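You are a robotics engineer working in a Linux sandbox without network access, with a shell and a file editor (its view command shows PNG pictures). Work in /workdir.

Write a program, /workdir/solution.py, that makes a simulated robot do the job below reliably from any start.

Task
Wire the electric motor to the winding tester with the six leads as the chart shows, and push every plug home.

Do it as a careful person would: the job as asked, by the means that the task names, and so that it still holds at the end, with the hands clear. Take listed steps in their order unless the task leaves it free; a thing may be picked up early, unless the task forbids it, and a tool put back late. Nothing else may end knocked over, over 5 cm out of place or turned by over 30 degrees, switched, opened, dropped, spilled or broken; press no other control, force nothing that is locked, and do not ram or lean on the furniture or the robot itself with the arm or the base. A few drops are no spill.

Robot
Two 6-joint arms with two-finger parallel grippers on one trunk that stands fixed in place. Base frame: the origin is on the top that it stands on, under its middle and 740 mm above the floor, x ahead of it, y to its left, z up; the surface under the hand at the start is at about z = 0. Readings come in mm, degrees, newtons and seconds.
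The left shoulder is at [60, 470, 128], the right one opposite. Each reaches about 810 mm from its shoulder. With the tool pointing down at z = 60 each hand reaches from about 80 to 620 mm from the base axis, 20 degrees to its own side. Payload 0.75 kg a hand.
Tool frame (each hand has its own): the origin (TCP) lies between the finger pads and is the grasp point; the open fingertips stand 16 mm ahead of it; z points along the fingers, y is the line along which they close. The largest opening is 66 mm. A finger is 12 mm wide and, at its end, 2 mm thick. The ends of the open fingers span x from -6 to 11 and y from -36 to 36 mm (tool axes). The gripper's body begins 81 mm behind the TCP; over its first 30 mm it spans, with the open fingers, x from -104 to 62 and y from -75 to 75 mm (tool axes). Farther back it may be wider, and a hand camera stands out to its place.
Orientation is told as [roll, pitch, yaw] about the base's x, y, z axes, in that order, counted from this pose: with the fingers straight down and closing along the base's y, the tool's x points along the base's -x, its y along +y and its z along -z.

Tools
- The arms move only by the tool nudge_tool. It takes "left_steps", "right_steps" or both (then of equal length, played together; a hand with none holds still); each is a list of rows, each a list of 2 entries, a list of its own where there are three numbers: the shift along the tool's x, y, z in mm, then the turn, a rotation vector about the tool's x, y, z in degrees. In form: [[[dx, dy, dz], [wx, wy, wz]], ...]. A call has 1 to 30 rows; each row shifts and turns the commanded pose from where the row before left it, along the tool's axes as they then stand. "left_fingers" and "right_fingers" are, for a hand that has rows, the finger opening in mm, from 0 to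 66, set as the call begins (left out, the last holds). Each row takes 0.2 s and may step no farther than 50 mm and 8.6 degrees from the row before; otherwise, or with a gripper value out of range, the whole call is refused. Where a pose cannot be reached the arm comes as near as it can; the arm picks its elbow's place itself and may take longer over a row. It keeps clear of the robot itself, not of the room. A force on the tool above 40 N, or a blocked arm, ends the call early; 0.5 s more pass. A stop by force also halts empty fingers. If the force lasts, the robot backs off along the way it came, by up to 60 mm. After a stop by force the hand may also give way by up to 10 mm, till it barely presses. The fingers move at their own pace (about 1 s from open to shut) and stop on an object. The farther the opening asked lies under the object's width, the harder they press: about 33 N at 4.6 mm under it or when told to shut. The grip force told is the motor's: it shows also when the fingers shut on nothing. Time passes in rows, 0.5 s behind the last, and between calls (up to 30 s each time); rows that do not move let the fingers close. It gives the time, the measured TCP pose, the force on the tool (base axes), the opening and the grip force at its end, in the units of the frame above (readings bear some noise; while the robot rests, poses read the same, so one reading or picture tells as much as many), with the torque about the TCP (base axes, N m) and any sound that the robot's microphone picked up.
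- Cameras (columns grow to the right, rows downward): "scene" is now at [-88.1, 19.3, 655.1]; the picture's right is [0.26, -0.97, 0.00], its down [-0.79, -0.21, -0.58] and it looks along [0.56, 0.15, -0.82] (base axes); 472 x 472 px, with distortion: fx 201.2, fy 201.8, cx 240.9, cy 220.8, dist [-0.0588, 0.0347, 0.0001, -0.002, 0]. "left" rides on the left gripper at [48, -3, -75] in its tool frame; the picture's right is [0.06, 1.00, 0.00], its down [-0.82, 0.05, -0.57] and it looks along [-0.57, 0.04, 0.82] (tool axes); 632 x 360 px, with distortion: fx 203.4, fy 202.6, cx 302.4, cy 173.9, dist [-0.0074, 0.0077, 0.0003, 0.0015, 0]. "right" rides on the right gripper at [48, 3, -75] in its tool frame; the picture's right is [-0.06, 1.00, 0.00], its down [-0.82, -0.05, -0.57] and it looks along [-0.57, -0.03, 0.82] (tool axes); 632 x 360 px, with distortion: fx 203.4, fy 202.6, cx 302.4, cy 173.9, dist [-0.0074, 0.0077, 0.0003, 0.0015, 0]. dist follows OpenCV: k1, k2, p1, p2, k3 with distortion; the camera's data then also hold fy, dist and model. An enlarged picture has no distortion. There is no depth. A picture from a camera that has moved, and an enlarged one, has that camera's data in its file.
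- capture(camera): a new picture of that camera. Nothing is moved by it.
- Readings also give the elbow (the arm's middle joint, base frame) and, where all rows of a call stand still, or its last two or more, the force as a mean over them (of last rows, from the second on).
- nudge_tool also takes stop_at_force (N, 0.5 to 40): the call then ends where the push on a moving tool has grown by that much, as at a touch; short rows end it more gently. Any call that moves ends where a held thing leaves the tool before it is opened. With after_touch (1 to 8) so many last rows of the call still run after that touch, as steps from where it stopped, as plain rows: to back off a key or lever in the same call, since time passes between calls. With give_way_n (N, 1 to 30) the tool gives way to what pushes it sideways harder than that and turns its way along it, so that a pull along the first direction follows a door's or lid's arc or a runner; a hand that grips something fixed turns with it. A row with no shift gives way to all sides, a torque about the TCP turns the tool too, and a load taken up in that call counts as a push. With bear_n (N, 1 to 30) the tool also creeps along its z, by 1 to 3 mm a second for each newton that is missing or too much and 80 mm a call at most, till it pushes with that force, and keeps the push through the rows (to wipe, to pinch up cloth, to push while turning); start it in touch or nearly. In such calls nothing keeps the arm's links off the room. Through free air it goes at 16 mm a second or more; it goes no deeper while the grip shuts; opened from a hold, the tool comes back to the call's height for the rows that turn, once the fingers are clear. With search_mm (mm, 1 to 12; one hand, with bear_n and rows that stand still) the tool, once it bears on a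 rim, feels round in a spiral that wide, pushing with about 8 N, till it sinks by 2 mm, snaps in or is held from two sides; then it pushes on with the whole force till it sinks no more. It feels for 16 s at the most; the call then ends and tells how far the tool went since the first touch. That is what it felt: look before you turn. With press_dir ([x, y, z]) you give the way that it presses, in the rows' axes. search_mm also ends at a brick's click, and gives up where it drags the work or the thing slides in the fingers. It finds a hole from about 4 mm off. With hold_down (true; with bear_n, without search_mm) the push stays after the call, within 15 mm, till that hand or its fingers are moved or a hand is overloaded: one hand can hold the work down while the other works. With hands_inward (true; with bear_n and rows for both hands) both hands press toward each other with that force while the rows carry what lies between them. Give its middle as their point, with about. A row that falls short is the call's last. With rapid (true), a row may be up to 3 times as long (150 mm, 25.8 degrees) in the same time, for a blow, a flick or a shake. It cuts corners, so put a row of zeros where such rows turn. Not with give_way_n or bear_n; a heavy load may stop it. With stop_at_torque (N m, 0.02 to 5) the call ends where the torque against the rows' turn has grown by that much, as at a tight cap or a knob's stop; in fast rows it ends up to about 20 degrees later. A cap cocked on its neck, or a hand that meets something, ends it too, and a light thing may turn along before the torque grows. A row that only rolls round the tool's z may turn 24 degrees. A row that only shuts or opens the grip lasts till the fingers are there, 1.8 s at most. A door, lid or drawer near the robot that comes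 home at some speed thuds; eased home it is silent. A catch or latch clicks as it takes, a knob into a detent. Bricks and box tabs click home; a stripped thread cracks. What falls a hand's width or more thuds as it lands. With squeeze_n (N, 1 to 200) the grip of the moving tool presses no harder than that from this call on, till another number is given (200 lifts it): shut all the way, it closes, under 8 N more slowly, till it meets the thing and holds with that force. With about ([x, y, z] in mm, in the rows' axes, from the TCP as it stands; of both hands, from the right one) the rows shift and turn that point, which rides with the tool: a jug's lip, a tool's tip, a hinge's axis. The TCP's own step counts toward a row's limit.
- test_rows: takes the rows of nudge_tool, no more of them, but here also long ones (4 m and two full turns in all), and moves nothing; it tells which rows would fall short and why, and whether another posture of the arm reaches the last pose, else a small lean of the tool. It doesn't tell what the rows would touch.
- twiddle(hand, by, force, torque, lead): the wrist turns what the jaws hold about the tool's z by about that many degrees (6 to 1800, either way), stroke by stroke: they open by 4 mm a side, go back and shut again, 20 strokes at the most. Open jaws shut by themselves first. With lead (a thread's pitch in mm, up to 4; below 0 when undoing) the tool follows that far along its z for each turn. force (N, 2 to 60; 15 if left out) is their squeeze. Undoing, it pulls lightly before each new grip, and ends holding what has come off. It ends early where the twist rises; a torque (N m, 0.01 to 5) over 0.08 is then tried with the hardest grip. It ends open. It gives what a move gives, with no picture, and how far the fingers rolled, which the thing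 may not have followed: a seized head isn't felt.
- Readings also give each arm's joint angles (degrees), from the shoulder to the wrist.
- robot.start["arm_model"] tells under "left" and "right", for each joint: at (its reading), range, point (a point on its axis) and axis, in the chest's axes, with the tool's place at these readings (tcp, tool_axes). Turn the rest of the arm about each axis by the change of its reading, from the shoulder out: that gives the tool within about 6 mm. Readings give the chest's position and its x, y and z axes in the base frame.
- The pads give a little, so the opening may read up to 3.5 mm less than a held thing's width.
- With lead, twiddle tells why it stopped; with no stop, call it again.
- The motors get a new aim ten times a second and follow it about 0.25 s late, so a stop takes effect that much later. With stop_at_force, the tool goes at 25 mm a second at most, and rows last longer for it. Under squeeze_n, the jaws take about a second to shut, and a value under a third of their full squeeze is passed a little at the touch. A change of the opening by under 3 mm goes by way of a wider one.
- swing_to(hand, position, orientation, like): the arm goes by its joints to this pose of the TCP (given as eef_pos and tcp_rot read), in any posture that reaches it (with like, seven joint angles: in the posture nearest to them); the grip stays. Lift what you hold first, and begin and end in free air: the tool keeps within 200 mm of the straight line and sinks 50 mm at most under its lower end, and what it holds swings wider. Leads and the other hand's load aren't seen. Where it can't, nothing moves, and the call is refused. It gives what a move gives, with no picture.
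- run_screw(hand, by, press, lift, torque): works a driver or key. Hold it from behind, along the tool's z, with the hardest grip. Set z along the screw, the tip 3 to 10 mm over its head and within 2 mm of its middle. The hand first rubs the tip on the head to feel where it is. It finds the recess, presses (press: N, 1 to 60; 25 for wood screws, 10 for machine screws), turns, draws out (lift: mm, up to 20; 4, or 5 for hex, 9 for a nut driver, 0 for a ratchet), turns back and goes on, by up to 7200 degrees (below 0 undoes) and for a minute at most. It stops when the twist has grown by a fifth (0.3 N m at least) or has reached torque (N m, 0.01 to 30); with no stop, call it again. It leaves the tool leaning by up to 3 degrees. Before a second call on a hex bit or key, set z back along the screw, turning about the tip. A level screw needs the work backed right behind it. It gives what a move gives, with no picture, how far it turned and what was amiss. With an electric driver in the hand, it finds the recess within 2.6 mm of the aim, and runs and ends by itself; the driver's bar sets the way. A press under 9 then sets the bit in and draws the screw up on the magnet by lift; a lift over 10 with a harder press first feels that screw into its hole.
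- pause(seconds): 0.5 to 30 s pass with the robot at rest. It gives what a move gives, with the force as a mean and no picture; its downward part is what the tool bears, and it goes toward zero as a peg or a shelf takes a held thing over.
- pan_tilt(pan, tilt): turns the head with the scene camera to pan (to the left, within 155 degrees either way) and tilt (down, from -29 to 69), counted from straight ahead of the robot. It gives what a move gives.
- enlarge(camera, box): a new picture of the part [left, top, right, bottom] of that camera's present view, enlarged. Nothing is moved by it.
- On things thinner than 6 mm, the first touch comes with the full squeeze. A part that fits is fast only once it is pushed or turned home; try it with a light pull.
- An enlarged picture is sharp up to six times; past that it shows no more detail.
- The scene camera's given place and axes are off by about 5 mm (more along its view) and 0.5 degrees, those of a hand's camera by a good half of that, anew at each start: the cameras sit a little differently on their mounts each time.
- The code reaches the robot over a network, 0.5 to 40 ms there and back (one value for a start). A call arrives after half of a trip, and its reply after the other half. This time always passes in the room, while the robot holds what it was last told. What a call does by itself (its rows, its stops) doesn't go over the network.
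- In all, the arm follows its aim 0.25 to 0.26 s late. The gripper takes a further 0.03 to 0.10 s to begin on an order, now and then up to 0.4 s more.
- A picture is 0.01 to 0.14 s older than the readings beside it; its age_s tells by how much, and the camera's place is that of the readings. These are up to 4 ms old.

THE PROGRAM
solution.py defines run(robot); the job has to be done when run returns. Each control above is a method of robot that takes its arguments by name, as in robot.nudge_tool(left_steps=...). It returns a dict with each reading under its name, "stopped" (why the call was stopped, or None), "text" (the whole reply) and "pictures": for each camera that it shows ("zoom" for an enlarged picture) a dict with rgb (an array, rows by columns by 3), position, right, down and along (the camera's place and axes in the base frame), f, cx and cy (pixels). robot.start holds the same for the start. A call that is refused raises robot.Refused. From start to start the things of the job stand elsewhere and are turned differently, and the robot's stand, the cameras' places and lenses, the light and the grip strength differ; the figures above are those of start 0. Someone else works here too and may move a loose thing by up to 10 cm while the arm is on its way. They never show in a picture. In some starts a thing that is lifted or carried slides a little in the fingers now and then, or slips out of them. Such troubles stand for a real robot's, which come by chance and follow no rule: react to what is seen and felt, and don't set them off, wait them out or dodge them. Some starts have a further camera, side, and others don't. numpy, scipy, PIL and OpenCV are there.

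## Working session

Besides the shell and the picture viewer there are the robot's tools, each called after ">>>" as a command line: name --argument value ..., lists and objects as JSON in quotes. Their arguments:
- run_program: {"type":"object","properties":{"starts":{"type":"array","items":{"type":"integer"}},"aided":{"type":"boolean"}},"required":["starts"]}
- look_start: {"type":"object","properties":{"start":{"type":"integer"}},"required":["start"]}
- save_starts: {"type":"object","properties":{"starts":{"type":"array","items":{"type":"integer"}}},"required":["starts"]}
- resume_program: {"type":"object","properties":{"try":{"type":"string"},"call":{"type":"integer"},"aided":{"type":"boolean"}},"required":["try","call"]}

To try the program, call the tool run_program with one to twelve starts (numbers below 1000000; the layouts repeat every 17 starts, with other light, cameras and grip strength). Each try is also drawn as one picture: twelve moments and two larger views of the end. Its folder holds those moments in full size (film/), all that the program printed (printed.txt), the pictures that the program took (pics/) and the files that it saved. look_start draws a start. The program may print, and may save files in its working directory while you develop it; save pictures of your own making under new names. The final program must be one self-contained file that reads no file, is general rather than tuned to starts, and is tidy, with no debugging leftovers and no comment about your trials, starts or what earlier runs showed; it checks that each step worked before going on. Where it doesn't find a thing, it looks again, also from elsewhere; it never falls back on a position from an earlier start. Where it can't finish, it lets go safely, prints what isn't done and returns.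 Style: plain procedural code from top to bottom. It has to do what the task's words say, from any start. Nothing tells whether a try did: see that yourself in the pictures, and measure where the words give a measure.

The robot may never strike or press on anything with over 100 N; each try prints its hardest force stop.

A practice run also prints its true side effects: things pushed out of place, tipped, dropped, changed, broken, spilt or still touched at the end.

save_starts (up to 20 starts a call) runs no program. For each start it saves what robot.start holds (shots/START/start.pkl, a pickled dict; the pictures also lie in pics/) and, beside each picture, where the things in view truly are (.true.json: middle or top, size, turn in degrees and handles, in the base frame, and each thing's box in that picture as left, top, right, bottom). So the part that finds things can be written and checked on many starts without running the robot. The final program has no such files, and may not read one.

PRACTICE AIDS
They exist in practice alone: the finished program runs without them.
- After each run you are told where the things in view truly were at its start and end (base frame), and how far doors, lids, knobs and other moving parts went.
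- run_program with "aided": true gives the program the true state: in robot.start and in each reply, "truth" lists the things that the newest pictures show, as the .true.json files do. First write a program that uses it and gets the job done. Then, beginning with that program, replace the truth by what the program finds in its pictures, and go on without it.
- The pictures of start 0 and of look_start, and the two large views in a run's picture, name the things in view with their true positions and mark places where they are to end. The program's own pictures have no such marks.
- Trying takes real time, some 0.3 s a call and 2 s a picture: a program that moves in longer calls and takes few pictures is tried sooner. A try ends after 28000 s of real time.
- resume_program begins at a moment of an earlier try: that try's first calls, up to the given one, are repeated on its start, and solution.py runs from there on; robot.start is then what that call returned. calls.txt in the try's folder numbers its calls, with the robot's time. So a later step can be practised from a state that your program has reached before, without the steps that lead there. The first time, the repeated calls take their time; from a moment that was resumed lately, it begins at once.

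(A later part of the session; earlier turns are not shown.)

```bash
cd /workdir && ls && wc -l src/*.py && cat mk.py && cat dev0.py
```

```text
an1.py
an2.py
an3.py
cal.pkl
dev0.py
e1.py
e10.py
e11.py
e12.py
e13.py
e14.py
e15.py
e16.py
e17.py
e18.py
e19.py
e2.py
e20.py
e21.py
e22.py
e23.py
e24.py
e25.py
e3.py
e4.py
e5.py
e6.py
e7.py
e8.py
e9.py
edges.pkl
faces.pkl
fr.pkl
fv.py
kin.py
lg.sh
lib0.py
mk.py
mont.py
obs.pkl
off.py
pics
runs
shots
solution.py
src
src_v018
src_v030
start0
sv.py
t1.py
t10.py
t11.py
t12.py
t13.py
t14.py
t15.py
t16.py
t17.py
t18.py
t19.py
t2.py
t20.py
t21.py
t22.py
t23.py
t24.py
t25.py
t26.py
t27.py
t28.py
t29.py
t3.py
t30.py
t31.py
t32.py
t33.py
t34.py
t4.py
t5.py
t6.py
t7.py
t8.py
t9.py
tr.py
v
vis.py
wv.py
  203 src/p1_arm.py
  174 src/p2_face.py
  108 src/p3_calib.py
  152 src/p4_room.py
  158 src/p5_plug.py
  180 src/p6_pick.py
  193 src/p7_insert.py
  159 src/p8_job.py
 1327 total
import sys,glob,base64,zlib,pickle
src=''.join(open(f).read() for f in sorted(glob.glob('/workdir/src/p*.py')))
if len(sys.argv)>1:
    src+=open('/workdir/dev0.py').read()+open(sys.argv[1]).read()
if len(sys.argv)>2:
    b=open(sys.argv[2],'rb').read();src+='\nSTATE=%r\n'%base64.b64encode(zlib.compress(b)).decode();print('resume at call',pickle.loads(b)['calls'])
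compile(src,'solution.py','exec');open('/workdir/solution.py','w').write(src)

import sys, pickle, time, base64, zlib
np.set_printoptions(precision=2,suppress=True,linewidth=200)
LOG=[];CALLS=[0];LAST={}
class Counted:
    def __init__(s,r): s.r=r;s.start=r.start
    def __getattr__(s,n):
        def f(*a,**k):
            CALLS[0]+=1;out=getattr(s.r,n)(*a,**k);LAST['reply']=out
            if 'truth' in out: LAST['truth']=out['truth']
            return out
        return f
def bare(arm): return {k:(v.copy() if hasattr(v,'copy') else v) for k,v in arm.items() if k not in('robot','other','reply','plan')}
_send=send
def send(arm,aims,*a,**k):
    q0=arm['read'].copy();ok=_send(arm,aims,*a,**k)
    LOG.append(dict(tag='send',call=CALLS[0],hand=arm['name'],q0=q0,aims=aims,read=arm['read'].copy(),force=arm['force'],ok=ok,width=arm['width'],opts=(a,k),reply={k:v for k,v in LAST['reply'].items() if k not in('pictures','truth')}));return ok
_picture=picture
def picture(arm,*a,**k):
    pic=_picture(arm,*a,**k)
    LOG.append(dict(tag='pic',call=CALLS[0],name=LAST.pop('name',sys._getframe(1).f_code.co_name),plugged=[dict(f['plugged']) for f in(MOTOR,TESTER)],hand=arm['name'],pic=dict(pic,image=pic['image'].astype(np.uint8)),arm=bare(arm),args=a,faces=[(f.get('place'),f.get('turned')) for f in(MOTOR,TESTER)]));print('      [pic %d call %d]'%(sum(e['tag']=='pic' for e in LOG)-1,CALLS[0]));return pic
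def named(n): LAST['name']=n
def save(): pickle.dump(LOG,open('log.pkl','wb'))
def snap(name,arms,**more):
    pickle.dump(dict(calls=CALLS[0],arms=[bare(a) for a in arms],motor=MOTOR,tester=TESTER,more=more),open('snap_%s.pkl'%name,'wb'));print('   snap',name,'at call',CALLS[0])
def restore(robot):
    d=pickle.loads(zlib.decompress(base64.b64decode(STATE)));CALLS[0]=d['calls'];[f.update({k:v for k,v in d[n].items() if k in('place','turned','plugged')}) for f,n in((MOTOR,'motor'),(TESTER,'tester'))]
    for a in d['arms']: a['robot']=robot;a.setdefault('heard','')
    return d['arms'],d['more']
_run=run
def run(robot):
    try: experiment(Counted(robot))
    finally: save()
def watch(arm,tg,hw=60,name='watch'):
    named(name);return picture(arm,np.array(tg,float),hw)
def show(a,t=''):
    print(t,'tcp',pose(a)[0],'F',a['force'],'w',a['width'])
def heard():
    t=LAST['reply']['text'];return [l for l in t.split('\n') if any(w in l.lower() for w in('sound','click','hear','thud','stop','felt','sank','went'))]

import builtins
OUT=open('out.txt','w')
def print(*a,**k):
    builtins.print(*a,**k,file=OUT);OUT.flush()
    if not(a and str(a[0]).startswith('  ')): builtins.print(*a,**k)
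```

```bash
cd /workdir && cat src/p0*.py src/p1*.py
```

```text
"""Wire the motor to the winding tester. Lengths are in mm, angles in degrees."""
from itertools import product

import cv2
import numpy as np
from scipy.optimize import least_squares

UP = np.array([0., 0., 1.])
JOINTS = [0, 1, 3, 4, 5, 6]
LEAN = 11.31                           # of the upper arm when the shoulder reads zero
CAMERA = np.array([48., 0., -75.])     # tool frame
TIP = np.array([9.6, 0., 16.])         # leading corner of the fingertips, tool frame


# ---------------------------------------------------------------- geometry

def unit(v):
    return np.asarray(v, float) / np.linalg.norm(v)


def score_of(trial):
    return trial[0]


def turn(vector):
    return cv2.Rodrigues(np.radians(np.asarray(vector, float)))[0]


def turn_of(matrix):
    return np.degrees(cv2.Rodrigues(matrix)[0].ravel())


def about_y(angle):
    c, s = np.cos(np.radians(angle)), np.sin(np.radians(angle))
    return np.array([[c, 0, s], [0, 1, 0], [-s, 0, c]])


def about_z(angle):
    c, s = np.cos(np.radians(angle)), np.sin(np.radians(angle))
    return np.array([[c, -s, 0], [s, c, 0], [0, 0, 1]])


def heading(v):
    return np.degrees(np.arctan2(v[1], v[0]))


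def turn_onto(a, b):
    """The least turn that brings one direction onto another."""
    axis = np.cross(a, b)
    return turn(axis * np.degrees(np.arctan2(np.linalg.norm(axis), a @ b)) / (np.linalg.norm(axis) + 1e-12))


def tool_axes(yaw, tilt, lean=0.):
    """Fingers down, tilted forward along the heading yaw and leant about that heading."""
    return about_z(yaw) @ turn([lean, 0, 0]) @ about_y(180 - tilt)


def links(arm, q):
    """The tool's place and axes, and a point on and the direction of each joint's axis."""
    upper, fore, hand = arm["lengths"]
    a = about_z(q[0])
    b = a @ about_y(q[1] + q[2])
    c = b @ about_z(q[3])
    axes = c @ about_y(q[4]) @ about_z(q[5])
    elbow = arm["shoulder"] + upper * (a @ about_y(q[1] + LEAN))[:, 2]
    wrist = elbow + fore * b[:, 2]
    return (wrist + hand * axes[:, 2], axes,
            np.array([arm["shoulder"], arm["shoulder"], elbow, wrist, wrist, wrist]),
            np.array([a[:, 2], a[:, 1], a[:, 1], b[:, 2], c[:, 1], axes[:, 2]]))


def forward(arm, q):
    return links(arm, q)[:2]


def postures(arm, place, axes):
    """The joint angles that give a pose, whatever the joints' ranges."""
    upper, fore, hand = arm["lengths"]
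    d = place - hand * axes[:, 2] - arm["shoulder"]
    r = np.linalg.norm(d)
    if not 60 < r < upper + fore - 0.1:
        return []
    slope = np.degrees(np.arctan2(np.hypot(d[0], d[1]), d[2]))
    first = slope - np.degrees(np.arccos((upper**2 + r**2 - fore**2) / (2 * upper * r))) - LEAN
    second = slope + np.degrees(np.arccos((fore**2 + r**2 - upper**2) / (2 * fore * r)))
    w = (about_z(heading(d)) @ about_y(second)).T @ axes
    return [np.array([heading(d), first, second - first, heading(s * w[:2, 2]),
                      s * np.degrees(np.arccos(np.clip(w[2, 2], -1, 1))),
                      heading([-s * w[2, 0], s * w[2, 1]])]) for s in (1, -1)]


def nearest_posture(arm, place, axes, near):
    found = [near + (q - near + 180) % 360 - 180 for q in postures(arm, place, axes)]
    return min(found, key=lambda q: np.abs(q - near).sum(), default=None)


def joint_room(arm, q):
    """How far a true posture stays from the joints' ends and from a stretched wrist."""
    read = q - arm["offset"]
    return min((read - arm["range"][:, 0]).min(), (arm["range"][:, 1] - read).min(), q[4] - 15)


def inverse(arm, place, axes, room=3.):
    found = postures(arm, place, axes)
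    if not found:
        return None
    q = (found[0] - arm["offset"] + 180) % 360 - 180 + arm["offset"]
    return q if joint_room(arm, q) >= room else None


# ---------------------------------------------------------------- the arms

def make_arm(robot, name):
    model = robot.start["arm_model"][name]
    points = np.array(model["point"]) + robot.start["chest position"]
    ends = [points[1], points[3], points[5], np.add(model["tcp"], robot.start["chest position"])]
    side = 1 if name == "left" else -1
    arm = dict(robot=robot, name=name, side=side, shoulder=points[1],
               lengths=np.round(np.linalg.norm(np.diff(ends, axis=0), axis=1)),
               range=np.array(model["range"])[JOINTS], signs=np.array([-side, 1, 1, -side, 1, -side]),
               offset=np.zeros(6), mount=np.zeros(6), heard="")
    take_readings(arm, robot.start)
    arm["aim"] = aim_for(arm, arm["read"], 0)
    return arm


def take_readings(arm, reply):
    name = arm["name"]
    roll, pitch, yaw = reply[name + "_tcp_rot"]
    arm["read pose"] = (np.array(reply[name + "_eef_pos"]),
                        about_z(yaw) @ about_y(pitch) @ turn([roll, 0, 0]) @ about_y(180))
    angles = np.array(reply[name + "_joint angles"])[JOINTS] * arm["signs"]
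    finer = nearest_posture(arm, *arm["read pose"], angles)
    arm["read"] = angles if finer is None or np.abs(finer - angles).max() > 2 else finer
    arm["force"] = np.array(reply[name + "_ft_force"])
    arm["width"] = reply[name + "_grip_width"]
    arm["heard"] += str(reply.get("heard", ""))
    arm["reply"] = reply


def posture(arm):
    return arm["read"] + arm["offset"]


def pose(arm):
    return forward(arm, posture(arm))


def friction_band(arm, q):
    """By how much the aim must lead each joint, moving down and moving up, against sag and friction."""
    _, axes, points, _ = links(arm, q)
    middles = np.array([points[1:3].mean(0), points[2:4].mean(0), points[3] + 85 * axes[:, 2]])
    load = (middles - points[1]) @ about_z(q[0])[:, 0] @ [0.0078, 0.0078, 0.0088]
    return (np.array([-0.15, -0.28 - 0.28 * load, -0.74, -0.12, -0.2, -0.15]),
            np.array([0.15, 0.33 - 0.08 * load, -0.02, 0.12, 0.2, 0.15]))


def aim_for(arm, q, step):
    """The aim that leaves the arm in the true posture q after a step of its joints."""
    down, up = friction_band(arm, q)
    return q - arm["offset"] + (up + down) / 2 + np.clip(step / 0.05, -1, 1) * (up - down) / 2


def rows_through(arm, aims):
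    """Rows that carry the commanded pose through these joint aims."""
    rows = []
    for a, b in zip([arm["aim"]] + aims, aims):
        count = 1
        while True:
            poses = [forward(arm, a + (b - a) * i / count) for i in range(count + 1)]
            steps = np.array([[one[1].T @ (two[0] - one[0]), turn_of(one[1].T @ two[1])]
                              for one, two in zip(poses, poses[1:])])
            if (np.linalg.norm(steps, axis=2) < [49, 8.4]).all():
                break
            count += 1
        rows += steps.tolist()
    return rows


def send(arm, aims, fingers=None, rest=0, **options):
    """Move through joint aims. Tells whether the call ran to its end."""
    rows = rows_through(arm, aims) + [[[0, 0, 0], [0, 0, 0]]] * rest
    if fingers is not None:
        options[arm["name"] + "_fingers"] = fingers
    for i in range(0, len(rows), 30):
        reply = arm["robot"].nudge_tool(**{arm["name"] + "_steps": rows[i:i + 30]}, **options)
        take_readings(arm, reply)
        if reply["stopped"]:
            print(arm["name"], "hand:", reply["stopped"])
            arm["aim"] = arm["read"].copy()
            return False
    arm["aim"] = aims[-1] if aims else arm["aim"]
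    return True


def follow(arm, path, fingers=None, rest=0, free=True, **options):
    """Move through true postures. A miss in free air tells how far the aim is off what it is taken for."""
    aims = [aim_for(arm, q, q - last) for last, q in zip([posture(arm)] + path, path)]
    if not send(arm, aims, fingers, rest, **options):
        return False
    if free:
        arm["aim"] = arm["aim"] - 0.75 * np.clip(path[-1] - posture(arm), -2, 2)
    return Truecat: 'src/p0*.py': No such file or directory
```

```bash
cd /workdir && cat src/p2*.py src/p3*.py src/p4*.py
```

```text
# ---------------------------------------------------------------- pictures

def camera_of(arm, q, on_tool):
    """The hand camera's true place and axes in a true posture."""
    place, axes = forward(arm, q)
    return dict(at=place + axes @ (on_tool["at"] + arm["mount"][:3]),
                axes=axes @ turn(arm["mount"][3:]) @ on_tool["axes"])


def camera_on_tool(arm, shot):
    place, axes = arm["read pose"]
    u, _, v = np.linalg.svd(np.c_[shot["right"], shot["down"], shot["along"]])
    return dict(at=axes.T @ (shot["position"] - place), axes=axes.T @ u @ v,
                f=shot["f"], middle=np.array([shot["cx"], shot["cy"]]))


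def project(pic, points):
    c = (points - pic["at"]) @ pic["axes"]
    return c[..., :2] / np.maximum(c[..., 2:], 1.) * pic["f"] + pic["middle"]


def scale_at(pic, point):
    return pic["f"] / max((point - pic["at"]) @ pic["axes"][:, 2], 1.)


def picture(arm, target, half_width):
    """An enlarged picture that shows half_width to either side of a place."""
    view = dict(arm["lens"], **camera_of(arm, posture(arm), arm["lens"]))
    size = arm["frame"]
    half = np.clip(half_width * scale_at(view, target), size[0] / 12, size[0] / 2) * size / size[0]
    middle = np.clip(project(view, target), half, size - half)
    box = [int(v) for v in np.r_[middle - half, middle + half]]
    shot = arm["robot"].enlarge(camera=arm["name"], box=box)["pictures"]["zoom"]
    lens = dict(camera_on_tool(arm, shot), at=arm["lens"]["at"], axes=arm["lens"]["axes"])
    return dict(lens, **camera_of(arm, posture(arm), lens), image=shot["rgb"].astype(np.float32))


def sample(image, pixels, fill):
    pixels = pixels.astype(np.float32)
    return cv2.remap(image, pixels[..., 0], pixels[..., 1], cv2.INTER_LINEAR, borderValue=(fill,) * 3)


def plane_view(pic, middle, right, down, size, scale, image=None):
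    """The picture laid onto a plane, and the place of its first pixel."""
    width, height = int(size[0] * scale), int(size[1] * scale)
    corner = middle - (right * (width - 1) + down * (height - 1)) / 2 / scale
    lens = np.array([[pic["f"], 0, pic["middle"][0]], [0, pic["f"], pic["middle"][1]], [0, 0, 1]])
    mapping = lens @ pic["axes"].T @ np.c_[right / scale, down / scale, corner - pic["at"]]
    return cv2.warpPerspective(pic["image"] if image is None else image, mapping, (width, height),
                               flags=cv2.INTER_LINEAR | cv2.WARP_INVERSE_MAP), corner


def find_edges(pic, pixels, normals, gap, reach, contrast):
    """Offsets along the outward normals to edges whose log(inside / outside) is like contrast."""
    n, g = int(np.ceil(2 * reach)), max(2, round(2 * gap))
    t = np.arange(-n - 2 * g, n + 2 * g + 1) / 2
    lines = sample(pic["image"], pixels[:, None] + normals[:, None] * t[:, None], -1e6)
    lines = cv2.blur(lines, (g | 1, 1))
    inside, outside = lines[:, g:-3 * g], lines[:, 3 * g:-g]
    ratio = np.log(np.maximum(inside, 0) + 8) - np.log(np.maximum(outside, 0) + 8)
    size = np.linalg.norm(contrast, axis=1)[:, None]
    along = np.einsum("ijk,ik->ij", ratio, contrast) / size
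    across = np.sqrt(np.maximum((ratio**2).sum(2) - along**2, 0))
    alike = ((np.minimum(inside, outside).min(2) >= 0) & (along > 0.35 * size)
             & (along < 1.7 * size + 0.1) & (across < 0.12 + 0.3 * along))
    slope = np.einsum("ijk,ik->ij", lines[:, 2 * g - 1:-2 * g - 1] - lines[:, 2 * g + 1:1 - 2 * g], contrast)
    score = np.where(alike, slope * np.exp(-0.5 * (t[2 * g:-2 * g] / reach)**2), 0)
    best, rows = np.clip(score.argmax(1), 1, 2 * n - 1), np.arange(len(pixels))
    a, b, c = slope[rows, best - 1], slope[rows, best], slope[rows, best + 1]
    found = (score[rows, best] > 0) & (b >= 0.97 * np.maximum(a, c))
    return t[best + 2 * g] + 0.25 * np.clip((a - c) / np.minimum(a - 2 * b + c, -1e-6), -2, 2), found


def pose_step(pic, points, normals, offsets, found, pivot, tolerance, stiffness, pull):
    """The shift and turn about pivot that best bring model points onto their edges, and which agree."""
    pixels = project(pic, points)
    moves = list(np.eye(3)) + [np.radians(np.cross(e, points - pivot)) for e in np.eye(3)]
    slopes = np.array([((project(pic, points + m / 100) - pixels) * normals).sum(1) * 100 for m in moves]).T
    step = np.zeros(6)
    for width in tolerance * np.array([4, 2, 1, 1]):
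        weights = found / (1 + ((offsets - slopes @ step) / width)**2)**2
        step = np.linalg.solve(slopes.T @ (slopes * weights[:, None]) + stiffness,
                               slopes.T @ (weights * offsets) + stiffness @ pull)
    return step, found & (np.abs(offsets - slopes @ step) < tolerance)


def fit_outline(pic, outline, place, axes, reaches, stiffness):
    """Fit a model's edges (points, directions with the inside on their left, contrasts) to a picture."""
    points, directions, contrast = outline
    total = np.zeros(6)
    for reach in reaches:
        world, scale = place + points @ axes.T, scale_at(pic, place)
        pixels = project(pic, world)
        along = project(pic, world + 0.1 * directions @ axes.T) - pixels
        normals = np.c_[-along[:, 1], along[:, 0]] / (np.linalg.norm(along, axis=1)[:, None] + 1e-9)
        offsets, found = find_edges(pic, pixels, normals, max(1.5, 0.6 * scale), max(2, reach * scale), contrast)
        step, agree = pose_step(pic, world, normals, offsets, found, place, max(0.7, reach * scale / 4),
                                np.diag(np.repeat(stiffness, 3)), -total)
        place, axes, total = place + step[:3], turn(step[3:]) @ axes, total + step
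    return place, axes, agree


# ---------------------------------------------------------------- the two faces with sockets

# A face's axes are right, up and out; its colours are as seen in plain light.
TESTER = dict(name="tester", labels="1 2 3 4 5 6".split(), label_at=25, radius=12., height=43., unrest=(0.5, 0.3, 0.3),
              sockets=np.array([[37. * (i - 2.5), 0, 0] for i in range(6)]), border=(-114, 114, -35, 59),
              axes=np.array([[0., 0, -1], [-1, 0, 0], [0, 1, 0]]), ground=(125, 125, 113), rim=(45, 70, 90),
              plugged={}, discs=[(78, 48, 35), (128, 28, 25), (32, 32, 32), (138, 112, 18), (97, 100, 103), (28, 55, 108)],
              views=[(270, 38, 15), (300, 45, -15), (330, 30, 40)], rolls=(-15, -22, -8, -30, 0, -38, 10, -45), push=16)
MOTOR = dict(name="motor", labels="W2 U2 V2 U1 V1 W1".split(), label_at=-19, radius=8.5, height=146., unrest=(0.7, 0.7, 2),
             sockets=np.array([[u, v, 0.] for v in (23, -23) for u in (-38, 0, 38)]), border=(-58, 58, -56, 40),
             axes=np.array([[0., 1, 0], [-1, 0, 0], [0, 0, 1]]), ground=(205, 203, 180), rim=(75, 110, 135),
             plugged={}, discs=[(48, 52, 52)] * 6,
             views=[(220, 25, -60), (230, 30, -10), (260, 10, -85)], rolls=(110, 120, 100, 130, 90, 140), push=28)


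def face_template(face, scale):
    left, right, bottom, top = face["border"]
    image = np.full((4 * (top - bottom + 8), 4 * (right - left + 8), 3), face["rim"], np.uint8)
    image[16:-16, 16:-16] = face["ground"]
    for (u, v, _), colour, label in zip(face["sockets"], face["discs"], face["labels"]):
        x, y = int(4 * (u - left + 4)), int(4 * (top - v + 4))
        cv2.circle(image, (x, y), int(4 * face["radius"]), colour, -1)
        (width, height), _ = cv2.getTextSize(label, 0, 2.4, 8)
        cv2.putText(image, label, (x - width // 2, y - 4 * face["label_at"] + height // 2 - 3), 0, 2.4, (40,) * 3, 8)
    image = cv2.resize(image.astype(np.float32), None, fx=scale / 4, fy=scale / 4, interpolation=cv2.INTER_AREA)
    return cv2.GaussianBlur(image, (0, 0), 1.5 * scale)


def circle_outline(middle, radius, contrast, count=36):
    a = np.arange(count) * 2 * np.pi / count
    ring = np.c_[np.cos(a), np.sin(a), 0 * a]
    return middle + radius * ring, np.cross(UP, ring), np.tile(contrast, (count, 1))


def line_outline(start, end, contrast, count=24):
    return (np.linspace(start, end, count + 2)[1:-1], np.tile(unit(np.subtract(end, start)), (count, 1)),
            np.tile(contrast, (count, 1)))


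def joined(outlines):
    return [np.vstack(part) for part in zip(*outlines)]


def face_outline(face):
    left, right, bottom, top = face["border"]
    corners = [(left, bottom, 0), (left, top, 0), (right, top, 0), (right, bottom, 0)]
    return joined([circle_outline(socket, face["radius"], np.log(np.divide(colour, face["ground"])))
                   for socket, colour in zip(face["sockets"], face["discs"])]
                  + [line_outline(corners[i - 1], corners[i], np.log(np.divide(face["rim"], face["ground"])))
                     for i in range(4)])


def find_face(pic, face, guess, needed=0.7):
    """Search for a face round a guessed place. Gives its place and axes, or None."""
    scale, trials = 0.4, []
    template = face_template(face, scale)
    image = cv2.GaussianBlur(pic["image"], (0, 0), 1.2 * scale_at(pic, guess))
    for yaw in range(-30, 31, 6):
        axes = about_z(yaw) @ face["axes"]
        for far in 1.05**np.arange(-7, 8):
            view, corner = plane_view(pic, pic["at"] + (guess - pic["at"]) * far, axes[:, 0], -axes[:, 1],
                                      (520, 380), scale, image)
            _, score, _, (x, y) = cv2.minMaxLoc(cv2.matchTemplate(view, template, cv2.TM_CCOEFF_NORMED))
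            shift = [x / scale + 4 - face["border"][0], -y / scale - 4 - face["border"][3], 0]
            trials.append((score, corner + axes @ shift, axes))
    for _, place, axes in sorted(trials, key=score_of, reverse=True)[:6]:
        place, axes, agree = fit_outline(pic, face_outline(face), place, axes, (6, 6, 4, 3, 2, 1.2, 1.2), (0.01, 0.05))
        if agree.mean() > needed:
            return place, axes
    return None


# ---------------------------------------------------------------- calibration

def face_marks(face, place, axes):
    left, right, bottom, top = face["border"]
    corners = [(u, v, 0) for u in (left, right) for v in (bottom, top)]
    return place + np.vstack([face["sockets"], corners]) @ axes.T


def sighting(arm, pic, face, place, axes):
    """What a picture of a face tells: the pixels of its marks in one posture."""
    return dict(arm=arm, face=face, read=arm["read"].copy(), f=pic["f"], middle=pic["middle"],
                pixels=project(pic, face_marks(face, place, axes)))


def sighting_miss(seen, wobble=0.):
    arm, face = seen["arm"], seen["face"]
    view = dict(seen, **camera_of(arm, seen["read"] + arm["offset"] + wobble, arm["lens"]))
    return (project(view, face_marks(face, face["place"], face["turned"])) - seen["pixels"]).ravel()


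def calibrate(arms, sightings):
    """Fit the joints' offsets, the cameras' mounts and the faces' poses to all sightings."""
    weights = []
    for seen in sightings:
        slopes = np.array([sighting_miss(seen, w) - sighting_miss(seen)
                           for w in np.diag([0.05, 0.07, 0.07, 0.15, 0.15, 0.15])])
        weights.append(np.linalg.inv(np.linalg.cholesky(slopes.T @ slopes + 0.2**2 * np.eye(slopes.shape[1]))))

    def misses(x):
        found = []
        for arm, part in zip(arms, x[:24].reshape(2, 12)):
            arm["offset"], arm["mount"] = part[:6].copy(), part[6:].copy()
            found.append(part / [2, 0.7, 0.7, 4, 3, 3, 3.5, 3.5, 3.5, 0.3, 0.3, 0.3])
        for face, part in zip((MOTOR, TESTER), x[24:].reshape(2, 6)):
            face["place"], face["turned"] = part[:3].copy(), about_z(part[5]) @ turn([*part[3:5], 0]) @ face["axes"]
            found.append(np.r_[part[2] - face["height"] - 0.8 * np.hypot(*part[3:5]), part[3:5]] / face["unrest"])
        return np.concatenate(found + [w @ sighting_miss(seen) for w, seen in zip(weights, sightings)])

    start = np.concatenate([np.r_[arm["offset"], arm["mount"]] for arm in arms]
                           + [np.r_[face["place"], 0.1, 0.1, face_yaw(face)] for face in (MOTOR, TESTER)])
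    return np.std(misses(least_squares(misses, start, max_nfev=20).x))


def face_yaw(face):
    return heading(face["turned"][:, 0]) + 90


def view_posture(arm, target, distance, tilt, yaw):
    """A posture that shows the target in the part of the picture that the fingers leave free."""
    axes = tool_axes(yaw, tilt)
    return inverse(arm, target - distance * axes @ about_y(-9)[:, 2] - axes @ CAMERA, axes)


def sight_face(arm, face, target, distance, tilt, yaw, half_width):
    if not travel(arm, view_posture(arm, target, distance, tilt, yaw)):
        return []
    pic = picture(arm, target, half_width)
    found = find_face(pic, face, target)
    if found is None:
        return []
    face["place"], face["turned"] = found
    return [sighting(arm, pic, face, *found)]


def park(arm):
    return travel(arm, inverse(arm, np.array([270., 420 * arm["side"], 320]), tool_axes(-20 * arm["side"], 0)))


# For each arm: where its face is first sought and from which view, then views of that face and of the other one.
SURVEY = dict(left=((470, 180), (400, 25, -45), [(230, 45, 5), (240, 25, -85), (240, 20, -25), (220, 30, 30), (220, 10, -60)],
                    [(380, 35, -35), (330, 40, -25), (400, 30, -15)]),
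              right=((410, -50), (450, 35, 40), [(280, 50, 35), (300, 45, -10), (330, 30, 15), (300, 40, 55)],
                     [(330, 45, 55), (380, 50, 60), (420, 45, 50)]))


def survey(left, right):
    """Find the motor and the tester, and calibrate both arms on them."""
    sightings = []
    park(right)
    for arm, own, other in ((left, MOTOR, TESTER), (right, TESTER, MOTOR)):
        middle, far, own_views, other_views = SURVEY[arm["name"]]
        for shift in ((0, 0), (-90, 0), (0, 110), (0, -110), (70, 0), (-90, 110), (-90, -110)):
            found = sight_face(arm, own, np.r_[np.add(middle, shift), own["height"]], *far, 300)
            if found:
                break
        else:
            return False
        for face, views, wanted in ((own, own_views, 4), (other, other_views, 5)):
            for view in views:
                if len(found) < wanted:
                    target = np.r_[face.get("place", own["place"] + [-65, -245, 0])[:2], face["height"]]
                    found += sight_face(arm, face, target, *view, 150 if face is MOTOR else 200)
        sightings += found
        park(arm)
    miss = calibrate([left, right], sightings)
    print("   calibration", len(sightings), miss)
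    note_surroundings()
    return True


def make_arms(robot):
    arms = make_arm(robot, "left"), make_arm(robot, "right")
    for arm in arms:
        shot = robot.start["pictures"][arm["name"]]
        arm["lens"], arm["frame"] = camera_on_tool(arm, shot), np.array(shot["rgb"].shape[1::-1], float)
    return arms


# ---------------------------------------------------------------- keeping clear

def box_points(xs, ys, zs, step=16):
    grids = [np.linspace(a, b, int(np.ceil(abs(b - a) / step)) + 1) for a, b in (xs, ys, zs)]
    return np.array(np.meshgrid(*grids)).reshape(3, -1).T


HAND = np.vstack([box_points((-25, 18), (-75, 75), (-98, -72)), box_points((-65, 12), (-28, 28), (-140, -108)),
                  box_points((-112, -65), (-21, 21), (-138, -97)), box_points((38, 62), (-8, 8), (-90, -70)),
                  box_points((-30, 30), (-35, 35), (-220, -140), 30)])
FINGER = np.array([(x, y, z) for z, xs, thick in ((16, (0, 9.6), 2), (2, (-6, 14), 7), (-18, (-14, 20), 13),
                                                  (-40, (-24, 27), 20), (-60, (-22, 22), 20))
                   for x in xs for y in (0, thick)])
# Boxes round the devices, in their faces' axes: left, right, bottom, top, back, front.
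BULK = [(TESTER, (-120, 120, -43, 67, -110, 0)), (MOTOR, (-62, 62, -60, 44, -40, 0)),
        (MOTOR, (-78, 105, -72, 52, -146, -45)), (MOTOR, (-78, 105, -52, 32, -146, -21)),
        (MOTOR, (-106, -78, -17, -3, -90, -76))]
ROOM = dict(place=np.zeros(3), turned=np.eye(3))
SURROUNDINGS = [(ROOM, (-500, 1000, 578, 1000, 0, 1000))]      # the nearest that the side wall can be
LEAD = 470.                            # how far apart a lead's plugs may be taken
AMPLE = np.array([25., 80, 0, 0])      # the room that a hand should have on its way


def note_surroundings():
    """Put boxes round the side wall, the chart and the poster, which belong to the motor's workplace."""
    x, y, _ = MOTOR["place"]
    SURROUNDINGS[:] = [(ROOM, box) for box in ((-500, 1000, max(578, y + 390), 1000, 0, 1000),
                                               (x + 80, 1000, y - 500, y + 70, 0, 450),
                                               (x - 40, 1000, -1000, y - 660, 0, 450))]


def hand_points(opening):
    finger = FINGER + [0, opening / 2, 0]
    return np.vstack([HAND, finger, finger * [1, -1, 1]])


def plugged_bulk(length):
    return [(face, (u - 7, u + 7, v - 7, v + 7, 0, length))
            for face in (TESTER, MOTOR) for u, v, _ in face["sockets"][list(face["plugged"])]]


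def room_at(points, bulk):
    """The least distance from these points to the boxes."""
    least = np.inf
    for face, box in bulk:
        if "place" not in face:
            continue
        local = (points - face["place"]) @ face["turned"]
        beyond = np.maximum(np.array(box[::2]) - local, local - box[1::2])
        least = min(least, (np.linalg.norm(np.maximum(beyond, 0), axis=1) + np.minimum(beyond.max(1), 0)).min())
    return least


def hand_room(place, axes, opening):
    """How far the hand stays from the devices, the plugs in them and the surroundings."""
    return room_at(place + hand_points(opening) @ axes.T, BULK + SURROUNDINGS + plugged_bulk(50))


def arm_room(arm, q):
    """How far the arm's links stay from the devices and the surroundings."""
    elbow, wrist = links(arm, q)[2][2:4]
    bend = arm["shoulder"] + 300 * (about_z(q[0]) @ about_y(q[1]))[:, 2]
    return min(room_at(bend[None], SURROUNDINGS) - 58, room_at(np.linspace(elbow, wrist, 6), BULK + SURROUNDINGS) - 42)


def reachable(arm, place, axes, opening, margin):
    """Whether the arm can take a pose and leave a margin round the hand."""
    q = inverse(arm, place, axes, 4)
    return q is not None and arm_room(arm, q) > 0 and hand_room(place, axes, opening) > margin


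def room(arm, q, opening):
    """The room round the hand and a plug in it, their height, the room round the arm and the slack of a fixed lead."""
    place, axes = forward(arm, q)
    points, slack = hand_points(opening), LEAD
    if "plug" in arm:
        tip, way = arm["plug"]
        points = np.vstack([points, tip, tip - 62 * way])
        if arm["anchor"] is not None:
            slack = LEAD - np.linalg.norm(place + axes @ points[-1] - arm["anchor"])
    points = place + points @ axes.T
    return np.array([room_at(points, BULK + SURROUNDINGS + plugged_bulk(50)), points[:, 2].min(), arm_room(arm, q), slack])


def straight(arm, start, goal, step=25):
    """Postures along the straight line between two postures."""
    (a, a_axes), (b, b_axes) = forward(arm, start), forward(arm, goal)
    whole = turn_of(b_axes @ a_axes.T)
    count, path = int(max(np.linalg.norm(b - a) / step, np.linalg.norm(whole) / 8)) + 1, [start]
    for part in np.arange(1, count + 1) / count:
        path.append(nearest_posture(arm, a + part * (b - a), turn(part * whole) @ a_axes, path[-1]))
    return path[1:]


def narrowness(arm, path, opening, wanted, least):
    """What it costs that a path has less room than wanted. Less than the least isn't allowed."""
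    rooms = np.min([room(arm, q, opening) for q in path], 0)
    return np.maximum(wanted - rooms, 0) @ [30, 8, 30, 30] if (rooms >= least).all() else np.inf


def ways_out(arm, q, opening, least):
    """Straight paths up and away from a posture, each with its cost."""
    place, axes = forward(arm, q)
    wanted, asides = np.minimum(AMPLE, room(arm, q, opening) - 2), [(0, 0, 0), (-70, 0, 0)]
    if "plug" in arm and arm["anchor"] is not None:
        asides += [(0, far * np.sign(arm["anchor"][1] - place[1]), 0) for far in (60, 130)]
    found = [(0, [q])]
    for up, aside in product((25, 50, 90, 150, 230), asides):
        end = nearest_posture(arm, place + up * UP + aside, axes, q)
        if end is not None and joint_room(arm, end) >= min(0, joint_room(arm, q)):
            path = straight(arm, q, end, 35)
            found.append((up + np.linalg.norm(aside) + narrowness(arm, path, opening, wanted, least), [q] + path))
    return found


def route(arm, goal, opening):
    """The way up, across and down that best keeps clear of things, passes over the leads and stretches none."""
    ends = [room(arm, q, opening) for q in (posture(arm), goal)]
    if (ends[1] < (0, 0, 0, -25)).any():
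        return None
    least, best = np.minimum((4, 5, 0, -10), np.min(ends, 0) - 2), (np.inf, None)
    pairs = product(*(ways_out(arm, q, opening, least) for q in (posture(arm), goal)))
    for cost, up, down in sorted(((a + b, up, down) for (a, up), (b, down) in pairs), key=score_of)[:150]:
        if cost >= best[0]:
            break
        across = np.linspace(up[-1], down[-1], int(np.abs(up[-1] - down[-1]).max() / 3.5) + 2)
        best = min(best, (cost + narrowness(arm, across, opening, AMPLE, least), up[1:] + down[::-1]), key=score_of)
    return best[1]


def travel(arm, goal, fingers=None):
    path = None if goal is None else route(arm, goal, fingers or arm["width"])
    return path is not None and follow(arm, path, fingers, rest=1)


def slide(arm, place, axes, step=20, **options):
    """Move the tool along a straight line."""
    goal = nearest_posture(arm, place, axes, posture(arm))
    return goal is not None and follow(arm, straight(arm, posture(arm), goal, step), **options)


def settle(arm, place, axes, point, way, tolerance):
    """Slide to a pose until a point of the tool is on its line along way, correcting what friction leaves."""
    for _ in range(4):
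        if not slide(arm, place, axes):
            return False
        now, now_axes = pose(arm)
        if np.linalg.norm(np.cross(now + now_axes @ point - place - axes @ point, way)) < tolerance:
            break
    return True
```

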